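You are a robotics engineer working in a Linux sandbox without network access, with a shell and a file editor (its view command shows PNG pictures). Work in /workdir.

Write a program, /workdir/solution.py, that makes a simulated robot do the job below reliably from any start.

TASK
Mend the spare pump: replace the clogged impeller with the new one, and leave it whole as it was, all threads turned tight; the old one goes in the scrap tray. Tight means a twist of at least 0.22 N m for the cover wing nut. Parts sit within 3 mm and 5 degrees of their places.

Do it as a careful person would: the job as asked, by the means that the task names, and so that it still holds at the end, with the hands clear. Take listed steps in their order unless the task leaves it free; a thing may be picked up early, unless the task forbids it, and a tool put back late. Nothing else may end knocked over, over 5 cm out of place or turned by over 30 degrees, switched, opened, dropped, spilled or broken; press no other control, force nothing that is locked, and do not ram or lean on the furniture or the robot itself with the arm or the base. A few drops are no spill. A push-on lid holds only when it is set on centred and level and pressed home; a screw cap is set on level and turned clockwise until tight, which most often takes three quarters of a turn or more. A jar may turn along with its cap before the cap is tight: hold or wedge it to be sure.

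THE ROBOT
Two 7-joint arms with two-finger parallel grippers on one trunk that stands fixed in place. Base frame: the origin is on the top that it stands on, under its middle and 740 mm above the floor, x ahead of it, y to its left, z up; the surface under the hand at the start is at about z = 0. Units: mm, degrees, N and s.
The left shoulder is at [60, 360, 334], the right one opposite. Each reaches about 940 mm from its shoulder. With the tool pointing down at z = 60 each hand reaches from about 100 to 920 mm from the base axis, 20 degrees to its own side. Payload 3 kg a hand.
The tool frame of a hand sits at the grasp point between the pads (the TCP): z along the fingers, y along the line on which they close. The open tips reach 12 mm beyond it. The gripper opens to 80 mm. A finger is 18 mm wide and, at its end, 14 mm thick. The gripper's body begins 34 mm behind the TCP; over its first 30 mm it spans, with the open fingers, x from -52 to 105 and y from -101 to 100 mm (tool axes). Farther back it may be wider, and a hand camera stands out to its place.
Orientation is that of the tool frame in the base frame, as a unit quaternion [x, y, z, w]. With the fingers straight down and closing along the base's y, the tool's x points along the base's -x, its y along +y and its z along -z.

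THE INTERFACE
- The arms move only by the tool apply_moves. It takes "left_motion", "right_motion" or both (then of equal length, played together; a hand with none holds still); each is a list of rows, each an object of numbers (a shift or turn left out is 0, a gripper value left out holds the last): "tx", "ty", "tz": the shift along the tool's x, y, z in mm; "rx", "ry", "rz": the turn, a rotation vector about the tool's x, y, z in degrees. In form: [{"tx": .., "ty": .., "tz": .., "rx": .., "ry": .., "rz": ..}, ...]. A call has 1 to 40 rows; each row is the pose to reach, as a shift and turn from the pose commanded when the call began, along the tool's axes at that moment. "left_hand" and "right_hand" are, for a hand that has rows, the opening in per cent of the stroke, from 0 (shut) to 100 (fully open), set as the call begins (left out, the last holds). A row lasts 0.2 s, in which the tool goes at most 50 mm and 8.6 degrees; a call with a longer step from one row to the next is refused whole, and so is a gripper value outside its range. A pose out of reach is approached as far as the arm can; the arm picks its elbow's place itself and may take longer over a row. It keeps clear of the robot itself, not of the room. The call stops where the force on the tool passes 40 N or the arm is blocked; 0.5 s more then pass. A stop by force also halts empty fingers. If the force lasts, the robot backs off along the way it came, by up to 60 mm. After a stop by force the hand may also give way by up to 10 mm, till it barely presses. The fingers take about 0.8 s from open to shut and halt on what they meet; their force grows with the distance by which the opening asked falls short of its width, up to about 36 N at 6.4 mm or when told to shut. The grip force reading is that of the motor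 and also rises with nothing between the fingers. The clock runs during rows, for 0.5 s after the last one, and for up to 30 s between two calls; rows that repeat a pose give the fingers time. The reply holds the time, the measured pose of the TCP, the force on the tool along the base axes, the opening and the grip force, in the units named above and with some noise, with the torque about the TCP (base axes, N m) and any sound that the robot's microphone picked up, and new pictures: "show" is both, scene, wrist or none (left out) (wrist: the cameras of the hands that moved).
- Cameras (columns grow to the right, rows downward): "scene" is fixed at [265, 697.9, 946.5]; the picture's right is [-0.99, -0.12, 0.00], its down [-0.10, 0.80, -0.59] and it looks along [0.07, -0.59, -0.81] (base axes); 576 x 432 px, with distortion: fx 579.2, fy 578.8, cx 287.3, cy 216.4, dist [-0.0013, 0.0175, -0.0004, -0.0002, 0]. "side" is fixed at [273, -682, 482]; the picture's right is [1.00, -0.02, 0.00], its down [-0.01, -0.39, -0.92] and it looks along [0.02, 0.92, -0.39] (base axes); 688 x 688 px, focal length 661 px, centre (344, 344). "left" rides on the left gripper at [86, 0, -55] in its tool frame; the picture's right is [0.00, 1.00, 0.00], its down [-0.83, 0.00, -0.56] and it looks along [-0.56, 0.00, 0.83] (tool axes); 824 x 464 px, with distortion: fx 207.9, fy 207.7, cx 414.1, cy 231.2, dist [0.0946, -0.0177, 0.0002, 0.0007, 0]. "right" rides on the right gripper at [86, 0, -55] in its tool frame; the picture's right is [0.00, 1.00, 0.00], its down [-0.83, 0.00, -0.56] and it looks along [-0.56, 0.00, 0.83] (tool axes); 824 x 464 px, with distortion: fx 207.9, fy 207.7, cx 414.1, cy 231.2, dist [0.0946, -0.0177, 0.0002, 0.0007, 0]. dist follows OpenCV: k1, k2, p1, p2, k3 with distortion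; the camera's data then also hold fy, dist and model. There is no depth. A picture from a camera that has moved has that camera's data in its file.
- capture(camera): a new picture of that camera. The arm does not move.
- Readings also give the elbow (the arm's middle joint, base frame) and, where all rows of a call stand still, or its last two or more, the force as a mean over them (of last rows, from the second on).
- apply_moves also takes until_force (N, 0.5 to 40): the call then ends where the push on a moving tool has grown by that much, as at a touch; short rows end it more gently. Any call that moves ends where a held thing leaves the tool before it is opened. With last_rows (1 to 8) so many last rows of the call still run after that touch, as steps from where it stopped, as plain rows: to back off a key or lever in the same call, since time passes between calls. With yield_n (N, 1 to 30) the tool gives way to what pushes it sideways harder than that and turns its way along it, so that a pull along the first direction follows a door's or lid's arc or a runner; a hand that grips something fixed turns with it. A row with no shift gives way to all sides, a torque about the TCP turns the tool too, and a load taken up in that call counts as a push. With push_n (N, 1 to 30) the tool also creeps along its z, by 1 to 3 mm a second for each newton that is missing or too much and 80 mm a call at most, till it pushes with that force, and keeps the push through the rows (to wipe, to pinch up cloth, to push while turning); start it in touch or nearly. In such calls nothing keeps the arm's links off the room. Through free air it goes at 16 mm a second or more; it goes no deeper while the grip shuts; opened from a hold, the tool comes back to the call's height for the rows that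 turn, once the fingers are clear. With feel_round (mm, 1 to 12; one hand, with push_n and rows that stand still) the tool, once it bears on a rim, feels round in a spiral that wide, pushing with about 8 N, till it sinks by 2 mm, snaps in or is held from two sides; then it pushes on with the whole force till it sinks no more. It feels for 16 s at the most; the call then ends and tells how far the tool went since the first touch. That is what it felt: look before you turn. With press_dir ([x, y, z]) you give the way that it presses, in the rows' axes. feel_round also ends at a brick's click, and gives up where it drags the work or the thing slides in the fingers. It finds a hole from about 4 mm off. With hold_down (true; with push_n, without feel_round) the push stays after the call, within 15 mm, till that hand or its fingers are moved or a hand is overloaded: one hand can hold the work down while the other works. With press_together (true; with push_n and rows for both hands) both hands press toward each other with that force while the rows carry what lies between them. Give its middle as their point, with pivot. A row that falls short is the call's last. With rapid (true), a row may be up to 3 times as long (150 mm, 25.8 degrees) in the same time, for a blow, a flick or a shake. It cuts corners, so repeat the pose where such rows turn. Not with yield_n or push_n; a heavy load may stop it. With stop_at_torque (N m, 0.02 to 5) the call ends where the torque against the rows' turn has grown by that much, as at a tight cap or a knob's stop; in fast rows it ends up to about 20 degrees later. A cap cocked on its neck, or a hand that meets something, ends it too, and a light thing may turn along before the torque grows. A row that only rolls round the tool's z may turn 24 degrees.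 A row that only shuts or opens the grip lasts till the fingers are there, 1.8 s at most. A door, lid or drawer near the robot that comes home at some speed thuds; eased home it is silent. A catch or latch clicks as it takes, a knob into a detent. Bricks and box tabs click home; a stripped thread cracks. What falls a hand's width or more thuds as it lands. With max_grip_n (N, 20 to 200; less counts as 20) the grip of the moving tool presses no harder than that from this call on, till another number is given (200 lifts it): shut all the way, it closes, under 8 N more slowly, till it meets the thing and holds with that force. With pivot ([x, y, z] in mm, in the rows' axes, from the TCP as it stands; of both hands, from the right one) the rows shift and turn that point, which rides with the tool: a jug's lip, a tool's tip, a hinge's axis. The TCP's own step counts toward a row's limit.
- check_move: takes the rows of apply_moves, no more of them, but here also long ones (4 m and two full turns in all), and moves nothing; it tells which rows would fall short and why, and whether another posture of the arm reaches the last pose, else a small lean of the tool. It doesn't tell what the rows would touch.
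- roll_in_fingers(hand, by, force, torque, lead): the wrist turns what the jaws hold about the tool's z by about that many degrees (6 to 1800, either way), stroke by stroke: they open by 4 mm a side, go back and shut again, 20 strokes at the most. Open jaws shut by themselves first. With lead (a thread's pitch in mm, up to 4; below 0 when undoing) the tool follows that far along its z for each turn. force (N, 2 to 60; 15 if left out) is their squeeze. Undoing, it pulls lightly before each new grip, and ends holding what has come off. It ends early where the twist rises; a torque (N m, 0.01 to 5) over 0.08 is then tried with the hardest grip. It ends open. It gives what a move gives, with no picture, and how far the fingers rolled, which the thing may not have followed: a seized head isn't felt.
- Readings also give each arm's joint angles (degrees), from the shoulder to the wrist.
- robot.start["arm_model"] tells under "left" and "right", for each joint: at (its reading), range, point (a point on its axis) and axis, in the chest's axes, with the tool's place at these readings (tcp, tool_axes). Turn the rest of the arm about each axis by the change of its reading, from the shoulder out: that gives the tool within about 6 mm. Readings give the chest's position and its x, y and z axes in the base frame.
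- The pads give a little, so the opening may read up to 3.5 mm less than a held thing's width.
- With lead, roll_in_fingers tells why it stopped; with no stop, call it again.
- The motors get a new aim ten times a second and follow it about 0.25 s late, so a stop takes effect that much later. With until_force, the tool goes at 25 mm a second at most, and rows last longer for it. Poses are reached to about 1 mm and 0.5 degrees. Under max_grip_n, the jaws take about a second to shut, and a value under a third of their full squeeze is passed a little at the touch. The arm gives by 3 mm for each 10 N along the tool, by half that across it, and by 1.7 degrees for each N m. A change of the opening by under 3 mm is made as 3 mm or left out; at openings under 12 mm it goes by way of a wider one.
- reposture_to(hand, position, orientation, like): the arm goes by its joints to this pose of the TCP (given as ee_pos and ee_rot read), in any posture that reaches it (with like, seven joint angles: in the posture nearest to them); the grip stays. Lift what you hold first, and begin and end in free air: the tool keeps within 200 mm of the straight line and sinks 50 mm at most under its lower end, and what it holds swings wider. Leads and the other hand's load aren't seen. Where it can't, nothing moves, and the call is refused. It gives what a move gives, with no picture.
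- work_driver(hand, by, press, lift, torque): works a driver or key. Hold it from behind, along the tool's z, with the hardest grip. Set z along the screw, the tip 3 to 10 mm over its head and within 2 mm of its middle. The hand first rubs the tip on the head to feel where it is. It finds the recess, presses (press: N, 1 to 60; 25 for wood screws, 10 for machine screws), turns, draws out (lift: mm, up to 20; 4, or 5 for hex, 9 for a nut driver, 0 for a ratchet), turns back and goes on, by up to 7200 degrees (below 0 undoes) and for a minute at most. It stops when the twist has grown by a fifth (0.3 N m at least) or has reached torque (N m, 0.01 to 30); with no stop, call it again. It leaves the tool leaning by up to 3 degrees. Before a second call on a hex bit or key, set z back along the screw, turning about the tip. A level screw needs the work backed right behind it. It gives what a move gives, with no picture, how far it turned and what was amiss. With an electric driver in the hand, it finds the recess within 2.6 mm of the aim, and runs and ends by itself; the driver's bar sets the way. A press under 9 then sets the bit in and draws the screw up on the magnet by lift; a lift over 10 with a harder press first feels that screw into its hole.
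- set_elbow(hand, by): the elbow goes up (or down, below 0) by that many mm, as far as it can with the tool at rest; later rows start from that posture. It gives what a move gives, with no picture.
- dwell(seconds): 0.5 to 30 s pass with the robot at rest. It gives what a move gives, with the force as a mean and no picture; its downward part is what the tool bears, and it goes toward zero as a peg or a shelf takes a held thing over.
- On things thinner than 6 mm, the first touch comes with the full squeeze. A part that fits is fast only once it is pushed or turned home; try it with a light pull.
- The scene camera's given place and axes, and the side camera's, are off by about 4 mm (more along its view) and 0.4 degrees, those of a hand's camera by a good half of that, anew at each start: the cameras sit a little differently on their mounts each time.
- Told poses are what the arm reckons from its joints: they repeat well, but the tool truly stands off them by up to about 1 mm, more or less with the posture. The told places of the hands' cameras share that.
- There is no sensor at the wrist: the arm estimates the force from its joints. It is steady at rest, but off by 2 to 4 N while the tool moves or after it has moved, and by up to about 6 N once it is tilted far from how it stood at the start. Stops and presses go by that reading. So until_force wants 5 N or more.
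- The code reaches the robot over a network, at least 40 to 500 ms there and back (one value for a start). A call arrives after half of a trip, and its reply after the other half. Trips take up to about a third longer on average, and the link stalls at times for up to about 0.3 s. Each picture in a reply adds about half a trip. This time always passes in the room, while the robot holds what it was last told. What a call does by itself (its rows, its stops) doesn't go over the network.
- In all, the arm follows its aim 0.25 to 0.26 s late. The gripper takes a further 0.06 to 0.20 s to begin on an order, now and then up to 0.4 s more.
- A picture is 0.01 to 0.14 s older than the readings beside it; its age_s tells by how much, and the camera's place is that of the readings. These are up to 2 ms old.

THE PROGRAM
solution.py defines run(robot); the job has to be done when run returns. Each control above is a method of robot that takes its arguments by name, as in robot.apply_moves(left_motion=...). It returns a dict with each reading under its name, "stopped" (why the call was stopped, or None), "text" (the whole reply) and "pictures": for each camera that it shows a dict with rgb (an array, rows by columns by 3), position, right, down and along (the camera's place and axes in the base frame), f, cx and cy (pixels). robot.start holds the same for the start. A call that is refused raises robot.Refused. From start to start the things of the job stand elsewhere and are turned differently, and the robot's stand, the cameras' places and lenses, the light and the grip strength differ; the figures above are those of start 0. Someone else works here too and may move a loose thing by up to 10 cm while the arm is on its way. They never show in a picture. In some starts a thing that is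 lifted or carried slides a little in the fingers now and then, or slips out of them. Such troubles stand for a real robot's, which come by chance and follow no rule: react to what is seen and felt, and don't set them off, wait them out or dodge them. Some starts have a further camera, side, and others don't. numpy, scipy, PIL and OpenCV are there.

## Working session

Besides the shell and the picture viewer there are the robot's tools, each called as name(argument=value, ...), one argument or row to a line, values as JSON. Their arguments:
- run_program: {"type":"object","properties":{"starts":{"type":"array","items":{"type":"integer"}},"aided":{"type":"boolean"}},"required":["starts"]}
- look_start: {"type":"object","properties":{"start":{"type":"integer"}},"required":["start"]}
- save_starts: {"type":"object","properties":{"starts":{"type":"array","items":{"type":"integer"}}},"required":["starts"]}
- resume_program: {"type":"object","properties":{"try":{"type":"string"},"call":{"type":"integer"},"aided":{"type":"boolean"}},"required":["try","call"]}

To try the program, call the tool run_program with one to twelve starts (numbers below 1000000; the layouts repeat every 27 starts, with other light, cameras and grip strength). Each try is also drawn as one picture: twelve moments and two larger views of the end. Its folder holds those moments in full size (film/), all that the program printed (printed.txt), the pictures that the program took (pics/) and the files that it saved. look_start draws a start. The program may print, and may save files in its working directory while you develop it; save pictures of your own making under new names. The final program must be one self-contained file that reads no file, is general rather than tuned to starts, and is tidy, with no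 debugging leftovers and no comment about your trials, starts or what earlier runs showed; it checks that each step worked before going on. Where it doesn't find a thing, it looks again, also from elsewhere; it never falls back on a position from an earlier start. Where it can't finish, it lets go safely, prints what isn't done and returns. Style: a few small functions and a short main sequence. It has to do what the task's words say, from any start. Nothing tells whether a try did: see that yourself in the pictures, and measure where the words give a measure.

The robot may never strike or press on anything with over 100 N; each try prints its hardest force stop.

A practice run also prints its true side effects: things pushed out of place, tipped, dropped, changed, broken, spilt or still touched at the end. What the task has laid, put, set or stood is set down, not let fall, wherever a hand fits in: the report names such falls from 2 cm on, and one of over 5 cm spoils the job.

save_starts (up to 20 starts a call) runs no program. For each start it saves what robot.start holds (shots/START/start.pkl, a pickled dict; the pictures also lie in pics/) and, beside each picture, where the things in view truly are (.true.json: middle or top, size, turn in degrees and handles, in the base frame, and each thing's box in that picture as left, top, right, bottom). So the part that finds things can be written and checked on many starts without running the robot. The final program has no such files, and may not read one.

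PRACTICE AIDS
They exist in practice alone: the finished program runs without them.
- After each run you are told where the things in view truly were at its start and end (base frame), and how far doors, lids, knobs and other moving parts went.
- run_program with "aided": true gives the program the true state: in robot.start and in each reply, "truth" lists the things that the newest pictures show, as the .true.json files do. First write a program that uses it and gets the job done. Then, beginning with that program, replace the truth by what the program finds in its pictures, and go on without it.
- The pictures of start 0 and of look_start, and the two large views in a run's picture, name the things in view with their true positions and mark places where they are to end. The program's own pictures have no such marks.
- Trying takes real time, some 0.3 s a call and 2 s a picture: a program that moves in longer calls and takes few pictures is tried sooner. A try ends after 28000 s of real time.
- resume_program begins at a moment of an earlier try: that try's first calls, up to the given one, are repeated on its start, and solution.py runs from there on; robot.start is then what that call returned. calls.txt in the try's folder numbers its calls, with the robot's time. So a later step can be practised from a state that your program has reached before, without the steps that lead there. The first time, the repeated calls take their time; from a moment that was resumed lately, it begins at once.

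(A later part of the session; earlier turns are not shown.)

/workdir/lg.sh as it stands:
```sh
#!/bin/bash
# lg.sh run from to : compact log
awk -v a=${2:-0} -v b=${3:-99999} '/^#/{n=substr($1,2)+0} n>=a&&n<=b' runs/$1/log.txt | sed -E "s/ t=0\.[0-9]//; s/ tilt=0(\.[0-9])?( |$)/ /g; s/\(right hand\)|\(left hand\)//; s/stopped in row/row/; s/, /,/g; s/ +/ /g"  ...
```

run_program(
  starts=[140,142,143,144,145,146],
  aided=true,
)

```text
start 140: the program ran to its end; ended at 2393 s after 1758 calls; force stops 3, the hardest at 40 N; side effects: sp nut0 on the floor; picture: runs/035_start140/film.png
truly, at the start (base frame, mm): new impeller middle [239.0, 53.0, 15.0], turned 13.0 degrees; pump cover middle [295.0, 200.0, 106.0], turned -90.0 degrees; shaft cap middle [295.0, 200.0, 105.0], turned -90.0 degrees; cover wing nut middle [295.0, 268.0, 105.0], turned -90.0 degrees; cover wing nut middle [295.0, 132.0, 105.0], turned -90.0 degrees; scrap top [409.0, -72.0, 4.0], turned -106.0 degrees; pump leaflet middle [532.0, 278.0, 133.0], turned -94.0 degrees; scrap tray middle [409.0, -72.0, 14.0], turned -106.0 degrees; spare pump body middle [308.0, 200.0, 53.0], turned -90.0 degrees
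truly, at the end (base frame, mm): new impeller middle [239.0, 53.0, 15.0], turned 13.0 degrees; pump cover middle [581.0, -99.0, 26.0], turned -90.0 degrees; shaft cap middle [157.0, -97.0, 10.0], turned -136.0 degrees; cover wing nut middle [-70.0, -893.0, -732.0], turned 9.0 degrees; cover wing nut middle [200.0, -20.0, 11.0], turned -89.0 degrees; clogged impeller middle [295.0, 200.0, 81.0], turned -90.0 degrees; scrap top [409.0, -72.0, 4.0], turned -106.0 degrees; grease tub middle [74.0, -122.0, 35.0], turned -84.0 degrees; penlight middle [240.0, -160.0, 11.0], turned 1.0 degrees; scrap tray middle [409.0, -72.0, 14.0], turned -106.0 degrees; spare pump body middle [308.0, 200.0, 53.0], turned -90.0 degrees
Trouble: the shaft cap lies the other way round
Trouble: stopped in row 2 (right hand): the arm was blocked (forearm on something outside); the commanded pose is now the measured one
Trouble: the wing nut is nowhere to be seen
Trouble: the wing nut is nowhere to be seen
Trouble: the wing nut is nowhere to be seen
Trouble: the wing nut is nowhere to be seen
Trouble: the wing nut is nowhere to be seen
Trouble: the wing nut is nowhere to be seen
Trouble: the wing nut is nowhere to be seen
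Trouble: the wing nut is nowhere to be seen
GAVE UP wing nut
Trouble: stopped in row 4 (right hand): the force on the tool changed by as much as was asked; the commanded pose now lies on the row's line, as far along as the tool got
Trouble: the fingers don't get round the shaft cap
Trouble: the fingers don't get round the shaft cap
Trouble: the fingers don't get round the shaft cap
Trouble: the fingers don't get round the shaft cap
Trouble: the fingers don't get round the shaft cap
Trouble: the fingers don't get round the shaft cap
Trouble: the fingers don't get round the shaft cap
GAVE UP shaft cap

start 142: the program ran to its end; ended at 1800 s after 1637 calls; force stops 3, the hardest at 40 N; side effects: none; picture: runs/035_start142/film.png
truly, at the start (base frame, mm): new impeller middle [119.0, -11.0, 15.0], turned -34.0 degrees; pump cover middle [195.0, 200.0, 106.0], turned -90.0 degrees; shaft cap middle [195.0, 200.0, 105.0], turned -90.0 degrees; cover wing nut middle [195.0, 268.0, 105.0], turned -90.0 degrees; cover wing nut middle [195.0, 132.0, 105.0], turned -90.0 degrees; scrap top [272.0, 10.0, 4.0], turned -96.0 degrees; pump leaflet middle [557.0, 267.0, 133.0], turned -79.0 degrees; spare pump body middle [208.0, 200.0, 53.0], turned -90.0 degrees
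truly, at the end (base frame, mm): new impeller middle [120.0, -8.0, 15.0], turned -34.0 degrees; pump cover middle [440.0, -240.0, 26.0], turned -90.0 degrees; shaft cap middle [141.0, -54.0, 10.0], turned 144.0 degrees; cover wing nut middle [474.0, -95.0, 8.0], turned -112.0 degrees; cover wing nut middle [482.0, -120.0, 11.0], turned -95.0 degrees; clogged impeller middle [195.0, 200.0, 81.0], turned -90.0 degrees; scrap top [271.0, 11.0, 4.0], turned -96.0 degrees; spare pump body middle [208.0, 200.0, 53.0], turned -90.0 degrees; scrap tray middle [271.0, 11.0, 14.0], turned -96.0 degrees; pump leaflet middle [557.0, 267.0, 133.0], turned -79.0 degrees; penlight middle [140.0, -160.0, 11.0], turned 1.0 degrees
Trouble: the fingers don't get round the shaft cap
Trouble: the shaft cap lies the other way round
Trouble: the shaft cap lies the other way round
Trouble: the fingers don't get round the shaft cap
Trouble: the fingers don't get round the shaft cap
Trouble: the fingers don't get round the shaft cap
Trouble: the fingers don't get round the shaft cap
Trouble: the fingers don't get round the shaft cap
Trouble: the fingers don't get round the shaft cap
Trouble: the fingers don't get round the shaft cap
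Trouble: the fingers don't get round the shaft cap
GAVE UP shaft cap
Trouble: the wing nut is nowhere to be seen
Trouble: the wing nut is nowhere to be seen
Trouble: the wing nut is nowhere to be seen
Trouble: the wing nut is nowhere to be seen
Trouble: the wing nut is nowhere to be seen
Trouble: the wing nut is nowhere to be seen
Trouble: the wing nut is nowhere to be seen
Trouble: the wing nut is nowhere to be seen
GAVE UP wing nut

start 143: the program ran to its end; ended at 1142 s after 1202 calls; force stops 0; side effects: none; picture: runs/035_start143/film.png
truly, at the start (base frame, mm): new impeller middle [237.0, 45.0, 15.0], turned 10.0 degrees; pump cover middle [295.0, 200.0, 106.0], turned -90.0 degrees; shaft cap middle [295.0, 200.0, 105.0], turned -90.0 degrees; cover wing nut middle [295.0, 268.0, 105.0], turned -90.0 degrees; cover wing nut middle [295.0, 132.0, 105.0], turned -90.0 degrees; scrap top [403.0, -17.0, 4.0], turned -86.0 degrees; pump leaflet middle [604.0, 201.0, 133.0], turned -91.0 degrees; scrap tray middle [403.0, -17.0, 14.0], turned -86.0 degrees; spare pump body middle [308.0, 200.0, 53.0], turned -90.0 degrees
truly, at the end (base frame, mm): new impeller middle [237.0, 45.0, 15.0], turned 10.0 degrees; pump cover middle [521.0, -156.0, 26.0], turned -89.0 degrees; shaft cap middle [544.0, -264.0, 10.0], turned -66.0 degrees; cover wing nut middle [601.0, -173.0, 8.0], turned -52.0 degrees; cover wing nut middle [280.0, -39.0, 11.0], turned -117.0 degrees; clogged impeller middle [295.0, 200.0, 81.0], turned -90.0 degrees; scrap top [403.0, -17.0, 4.0], turned -86.0 degrees; scrap tray middle [403.0, -17.0, 14.0], turned -86.0 degrees; pump leaflet middle [604.0, 201.0, 133.0], turned -91.0 degrees
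Trouble: the shaft cap lies the other way round
Trouble: the fingers don't get round the shaft cap
Trouble: the fingers don't get round the shaft cap
Trouble: the fingers don't get round the shaft cap
Trouble: the fingers don't get round the shaft cap
Trouble: the fingers don't get round the shaft cap
Trouble: the fingers don't get round the shaft cap
Trouble: the fingers don't get round the shaft cap
Trouble: the fingers don't get round the shaft cap
GAVE UP shaft cap
Trouble: a part slipped out of the fingers
Trouble: the wing nut is not where it was
Trouble: the fingers don't get round the wing nut
Trouble: the fingers don't get round the wing nut
Trouble: the fingers don't get round the wing nut
Trouble: the fingers don't get round the wing nut
Trouble: the fingers don't get round the wing nut
Trouble: the fingers don't get round the wing nut
GAVE UP wing nut

start 144: the program ran to its end; ended at 1398 s after 1180 calls; force stops 0; side effects: none; picture: runs/035_start144/film.png
truly, at the start (base frame, mm): new impeller middle [114.0, -15.0, 15.0], turned 76.0 degrees; pump cover middle [245.0, 150.0, 106.0], turned -90.0 degrees; shaft cap middle [245.0, 150.0, 105.0], turned -90.0 degrees; cover wing nut middle [245.0, 218.0, 105.0], turned -90.0 degrees; cover wing nut middle [245.0, 82.0, 105.0], turned -90.0 degrees; scrap top [382.0, -68.0, 4.0], turned -70.0 degrees; pump leaflet middle [518.0, 257.0, 133.0], turned -87.0 degrees; scrap tray middle [382.0, -68.0, 14.0], turned -70.0 degrees; spare pump body middle [258.0, 150.0, 53.0], turned -90.0 degrees
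truly, at the end (base frame, mm): new impeller middle [114.0, -15.0, 15.0], turned 76.0 degrees; pump cover middle [561.0, -101.0, 26.0], turned -90.0 degrees; shaft cap middle [434.0, -144.0, 10.0], turned -75.0 degrees; cover wing nut middle [460.0, -341.0, 11.0], turned 90.0 degrees; cover wing nut middle [240.0, -60.0, 11.0], turned -150.0 degrees; clogged impeller middle [245.0, 150.0, 81.0], turned -90.0 degrees; scrap top [381.0, -69.0, 4.0], turned -71.0 degrees; scrap tray middle [381.0, -69.0, 14.0], turned -71.0 degrees; penlight middle [190.0, -210.0, 11.0], turned 1.0 degrees
Trouble: the shaft cap lies the other way round
Trouble: the shaft cap is not where it was
Trouble: the wing nut isn't gripped well
Trouble: the fingers don't get round the shaft cap
Trouble: the shaft cap lies the other way round
Trouble: the fingers don't get round the shaft cap
Trouble: the fingers don't get round the shaft cap
Trouble: the fingers don't get round the shaft cap
Trouble: the fingers don't get round the shaft cap
Trouble: the fingers don't get round the shaft cap
Trouble: the fingers don't get round the shaft cap
GAVE UP shaft cap

start 145: the program ran to its end; ended at 1561 s after 1182 calls; force stops 0; side effects: none; picture: runs/035_start145/film.png
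truly, at the start (base frame, mm): new impeller middle [149.0, -61.0, 15.0], turned -67.0 degrees; pump cover middle [245.0, 150.0, 106.0], turned -90.0 degrees; cover wing nut middle [245.0, 218.0, 105.0], turned -90.0 degrees; cover wing nut middle [245.0, 82.0, 105.0], turned -90.0 degrees; scrap top [354.0, -107.0, 4.0], turned -118.0 degrees; pump leaflet middle [557.0, 259.0, 133.0], turned -95.0 degrees; scrap tray middle [354.0, -107.0, 14.0], turned -118.0 degrees; spare pump body middle [258.0, 150.0, 53.0], turned -90.0 degrees
truly, at the end (base frame, mm): new impeller middle [149.0, -61.0, 15.0], turned -67.0 degrees; pump cover middle [520.0, -119.0, 26.0], turned -90.0 degrees; shaft cap middle [438.0, -257.0, 8.0], turned 112.0 degrees; cover wing nut middle [259.0, -39.0, 11.0], turned 120.0 degrees; cover wing nut middle [439.0, -179.0, 11.0], turned -29.0 degrees; clogged impeller middle [245.0, 150.0, 81.0], turned -90.0 degrees; scrap top [354.0, -107.0, 4.0], turned -118.0 degrees; scrap tray middle [354.0, -107.0, 14.0], turned -118.0 degrees; penlight middle [190.0, -210.0, 11.0], turned 1.0 degrees; spare pump body middle [258.0, 150.0, 53.0], turned -90.0 degrees; grease tub middle [30.0, -170.0, 35.0], turned -86.0 degrees; pump leaflet middle [557.0, 259.0, 133.0], turned -95.0 degrees
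Trouble: the shaft cap is not where it was
Trouble: a part slipped out of the fingers
Trouble: a part slipped out of the fingers
Trouble: a part slipped out of the fingers
Trouble: the fingers don't get round the wing nut
Trouble: the fingers don't get round the wing nut

start 146: the program ran to its end; ended at 1542 s after 1377 calls; force stops 2, the hardest at 40 N; side effects: sp body is still touched; picture: runs/035_start146/film.png
truly, at the start (base frame, mm): new impeller middle [213.0, -11.0, 15.0], turned 138.0 degrees; pump cover middle [245.0, 150.0, 106.0], turned -90.0 degrees; shaft cap middle [245.0, 150.0, 105.0], turned -90.0 degrees; cover wing nut middle [245.0, 218.0, 105.0], turned -90.0 degrees; cover wing nut middle [245.0, 82.0, 105.0], turned -90.0 degrees; scrap top [393.0, -92.0, 4.0], turned -83.0 degrees; pump leaflet middle [591.0, 74.0, 133.0], turned -88.0 degrees; scrap tray middle [393.0, -92.0, 14.0], turned -83.0 degrees
truly, at the end (base frame, mm): new impeller middle [213.0, -11.0, 15.0], turned 138.0 degrees; pump cover middle [520.0, -259.0, 26.0], turned -90.0 degrees; shaft cap middle [222.0, 88.0, 18.0], turned -135.0 degrees; cover wing nut middle [367.0, 77.0, 7.0], turned -64.0 degrees; cover wing nut middle [420.0, -259.0, 11.0], turned -90.0 degrees; clogged impeller middle [245.0, 151.0, 81.0], turned -88.0 degrees; scrap top [393.0, -92.0, 4.0], turned -83.0 degrees; spare pump body middle [258.0, 150.0, 53.0], turned -90.0 degrees; scrap tray middle [393.0, -92.0, 14.0], turned -83.0 degrees; pump leaflet middle [591.0, 74.0, 133.0], turned -88.0 degrees; penlight middle [190.0, -210.0, 11.0], turned 1.0 degrees; grease tub middle [30.0, -170.0, 35.0], turned -86.0 degrees
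nged by as much as was asked; the commanded pose now lies on the row's line, as far along as the tool got
Trouble: stopped in row 3 (right hand): the force on the tool changed by as much as was asked; the commanded pose now lies on the row's line, as far along as the tool got
Trouble: stopped in row 3 (right hand): the force on the tool changed by as much as was asked; the commanded pose now lies on the row's line, as far along as the tool got
Trouble: stopped in row 3 (right hand): the force on the tool changed by as much as was asked; the commanded pose now lies on the row's line, as far along as the tool got
Trouble: stopped in row 3 (right hand): the force on the tool changed by as much as was asked; the commanded pose now lies on the row's line, as far along as the tool got
Trouble: stopped in row 3 (right hand): the force on the tool changed by as much as was asked; the commanded pose now lies on the row's line, as far along as the tool got
Trouble: stopped in row 3 (right hand): the force on the tool changed by as much as was asked; the commanded pose now lies on the row's line, as far along as the tool got
Trouble: stopped in row 4 (right hand): the force on the tool changed by as much as was asked; the commanded pose now lies on the row's line, as far along as the tool got
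Trouble: stopped in row 7 (right hand): the force on the tool changed by as much as was asked; the commanded pose now lies on the row's line, as far along as the tool got
Trouble: stopped in row 4 (right hand): the force on the tool changed by as much as was asked; the commanded pose now lies on the row's line, as far along as the tool got
Trouble: stopped in row 7 (right hand): the force on the tool changed by as much as was asked; the commanded pose now lies on the row's line, as far along as the tool got
Trouble: stopped in row 4 (right hand): the force on the tool changed by as much as was asked; the commanded pose now lies on the row's line, as far along as the tool got
Trouble: stopped in row 7 (right hand): the force on the tool changed by as much as was asked; the commanded pose now lies on the row's line, as far along as the tool got
Trouble: stopped in row 4 (right hand): the force on the tool changed by as much as was asked; the commanded pose now lies on the row's line, as far along as the tool got
Trouble: stopped in row 7 (right hand): the force on the tool changed by as much as was asked; the commanded pose now lies on the row's line, as far along as the tool got
```

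```bash
cd /workdir && for s in 143 144 142; do echo == $s; W=400 ./lg.sh 035_start$s | awk '/POSE/{p=$0} /^#/{l=$0} /FIT/{f=$0} /get round/{print p; print "    " l; print "    " f}' | sed -E 's/shaft //; s/pick_up>close_on>//; s/Mz=[^ ]* gap=[^ ]*//; s/ err=.*//; s/POSE //' | cut -c1-130 | awk 'NR%3==1{a=$0} NR%3==2{b=$0} NR%3==0{print a, "|", b}' | sed -E 's/ +/ /g' | head -9; done
```

```text
== 143
 cap clear=-9 yaw=-6 tilt=22 at [ 528.2 -266.4 14.8] | #381 666.3 push p=[529.9,-266.2,28.0] y=-6.2 t=21.8 F=[1.0,-0.1,4.0] ['row 6 : TOUCH']
 cap clear=-9 yaw=-6 tilt=22 at [ 528.5 -266. 14.8] | #392 685.6 push p=[529.7,-267.4,27.7] y=-6.2 t=22.1 F=[2.4,-2.4,4.7] ['row 6 : TOUCH']
 cap clear=-9 yaw=174 tilt=42 at [ 526.6 -266.2 16. ] | #403 704.7 push p=[526.9,-266.2,29.8] y=174.2 t=42.2 F=[2.0,-2.1,-0.9] ['row 4 : TOUCH']
 cap clear=-9 yaw=-7 tilt=22 at [ 528.2 -266.2 14.8] | #416 726.0 push p=[529.4,-265.6,27.9] y=-6.8 t=21.8 F=[2.3,-1.0,1.3] ['row 5 : TOUCH']
 cap clear=-9 yaw=174 tilt=42 at [ 526.7 -265.9 16. ] | #427 744.6 push p=[527.8,-266.5,28.9] y=173.6 t=42.0 F=[1.8,-1.4,-0.3] ['row 5 : TOUCH']
 cap clear=-9 yaw=-6 tilt=22 at [ 528.2 -266.3 14.8] | #438 763.9 push p=[529.8,-266.7,27.8] y=-6.0 t=22.4 F=[1.0,-2.2,1.1] ['row 6 : TOUCH']
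 cap clear=-9 yaw=174 tilt=42 at [ 526.4 -266.1 16. ] | #451 784.7 push p=[527.5,-265.8,29.0] y=174.2 t=41.9 F=[1.3,-1.2,0.4] ['row 4 : TOUCH']
 cap clear=-9 yaw=-6 tilt=22 at [ 528.3 -266.3 14.8] | #462 803.7 push p=[529.8,-266.7,27.7] y=-6.1 t=21.9 F=[2.4,-4.1,2.9] ['row 5 : TOUCH']
 wing nut clear=-5 yaw=-143 tilt=22 at [ 602.8 -172.6 15.1] | #599 1039.9 push p=[603.4,-171.6,24.4] y=-142.6 t=22.3 F=[0.4,-0.4,-0.3] ['row 5 : TOUCH']
== 144
 cap clear=-1 yaw=16 tilt=42 at [ 439.9 -141.4 16. ] | #395 881.7 push p=[439.6,-141.6,19.3] y=16.6 t=41.8 F=[1.3,0.2,1.2] ['row 5 : TOUCH']
 cap clear=1 yaw=16 tilt=12 at [ 428.5 -144.4 13.7] | #415 925.1 push p=[428.4,-144.3,18.3] y=15.9 t=11.9 F=[-1.4,-1.1,6.9] ['row 6 : TOUCH']
 cap clear=0 yaw=16 tilt=12 at [ 428.8 -144.5 13.7] | #426 948.3 push p=[428.5,-144.5,18.2] y=15.9 t=12.3 F=[-1.7,0.3,4.5] ['row 6 : TOUCH']
 cap clear=2 yaw=-163 tilt=22 at [ 427.7 -145.1 14.8] | #437 972.0 push p=[427.8,-144.3,19.1] y=-163.3 t=21.8 F=[-1.6,-1.5,1.4] ['row 6 : TOUCH']
 cap clear=0 yaw=15 tilt=12 at [ 428.6 -144.6 13.7] | #448 995.8 push p=[428.2,-145.2,18.2] y=15.5 t=11.9 F=[-1.5,0.3,3.2] ['row 5 : TOUCH']
 cap clear=2 yaw=-164 tilt=22 at [ 427.8 -145.1 14.8] | #459 1019.7 push p=[428.8,-144.4,19.3] y=-164.1 t=21.9 F=[-2.5,0.7,1.9] ['row 6 : TOUCH']
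 cap clear=1 yaw=16 tilt=12 at [ 428.9 -144.9 13.7] | #470 1043.5 push p=[428.5,-144.3,18.3] y=15.8 t=12.2 F=[-1.9,-0.5,1.7] ['row 5 : TOUCH']
== 142
 cap clear=2 yaw=63 tilt=22 at [336. -65.4 14.8] | #235 474.3 push p=[335.3,-65.4,18.7] y=62.7 t=22.1 F=[1.0,-1.9,1.7] ['row 5 : TOUCH']
 cap clear=-9 yaw=52 tilt=42 at [145.8 -48.5 16. ] | #456 913.2 push p=[144.4,-48.3,36.3] y=52.4 t=42.0 F=[1.4,2.6,2.5] ['row 3 : TOUCH']
 cap clear=-10 yaw=53 tilt=42 at [145.6 -48.6 16. ] | #467 932.7 push p=[144.6,-49.1,34.4] y=53.7 t=42.3 F=[0.8,2.0,2.8] ['row 3 : TOUCH']
 cap clear=-22 yaw=-127 tilt=22 at [144.7 -50. 14.8] | #478 954.5 push p=[143.6,-50.2,28.3] y=-126.5 t=22.0 F=[0.2,1.1,4.9] ['stops so far: 1,the hardest at 40 N','row 5 : the forc
 cap clear=-11 yaw=53 tilt=42 at [145.4 -48.4 16. ] | #489 975.9 push p=[145.1,-48.5,33.8] y=53.6 t=41.9 F=[1.2,1.6,3.0] ['stops so far: 1,the hardest at 40 N','row 4 : TOUCH']
 cap clear=-23 yaw=-126 tilt=22 at [144.4 -50.1 14.8] | #500 997.4 push p=[143.6,-50.6,28.3] y=-126.7 t=21.9 F=[1.0,3.2,3.3] ['stops so far: 2,the hardest at 40 N','row 4 : the forc
 cap clear=-12 yaw=54 tilt=42 at [145.4 -48.4 16. ] | #513 1021.7 push p=[144.3,-49.1,32.1] y=53.7 t=42.0 F=[-0.9,1.6,0.3] ['stops so far: 2,the hardest at 40 N','row 4 : TOUCH']
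 cap clear=-21 yaw=-128 tilt=22 at [144.5 -50.1 14.8] | #525 1044.4 push p=[143.7,-50.2,28.0] y=-128.0 t=22.2 F=[-0.2,2.2,1.4] ['stops so far: 3,the hardest at 40 N','row 5 : the fo
 cap clear=-13 yaw=54 tilt=42 at [145.3 -48.6 16. ] | #537 1067.0 push p=[144.6,-48.8,31.8] y=54.5 t=41.5 F=[0.0,2.5,3.2] ['stops so far: 3,the hardest at 40 N','row 4 : TOUCH']
```

```bash
cd /workdir && ls && ls dev runs 2>/dev/null | head -80 && wc -l src/*.py && cat build.sh
```

```text
build.sh
cap.sh
dev
dr.py
dr.sh
e1.py
e2.py
e3.py
e4.py
lg.sh
mv.sh
pics
roommap.py
runs
shots
show.sh
solution.py
src
start0
sub.py
t1.py
t10.py
t11.py
t12.py
t13.py
t14.py
t15.py
t16.py
t17.py
t18.py
t19.py
t2.py
t20.py
t21.py
t22.py
t3.py
t4.py
t5.py
t6.py
t7.py
t8.py
t9.py
tools.py
ts.sh
v
vt.py
dev:
drop.py
e1.py
e10.py
e11.py
e12.py
e13.py
e14.py
e15.py
e2.py
e3.py
e4.py
e5.py
e6.py
e7.py
e8.py
e9.py
hook.py
lib0.py
shapes.py
solution_032.py
src_022
src_024
src_027
src_031
src_032
toss.py
vis.py

runs:
003_start0
004_start0
005_start0
006_start2
006_start25
006_start4
006_start7
007_start7
008_start0
009_start0
010_start0
011_start0
012_start0
013_start0
014_start0
015_start0
016_start0
017_start12
017_start13
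017_start14
017_start16
017_start18
017_start20
017_start21
017_start22
017_start24
017_start25
017_start32
017_start7
018_start0
018_start7
019_start0
019_start7
020_start0
020_start25
020_start7
021_start0
021_start25
021_start7
022_start0
022_start1
022_start12
022_start2
022_start25
022_start3
022_start4
022_start5
022_start6
022_start7
022_start8
  373 src/a_vision.py
   56 src/b_parts.py
  143 src/c_arm.py
  654 src/d_job.py
 1226 total
#!/bin/bash
cd /workdir; cat src/a_vision.py src/b_parts.py src/c_arm.py src/d_job.py > solution.py
[ "$1" = final ] || cat dev/hook.py "$@" >> solution.py
python3 -c "import ast;ast.parse(open('solution.py').read())" && wc -l solution.py
```

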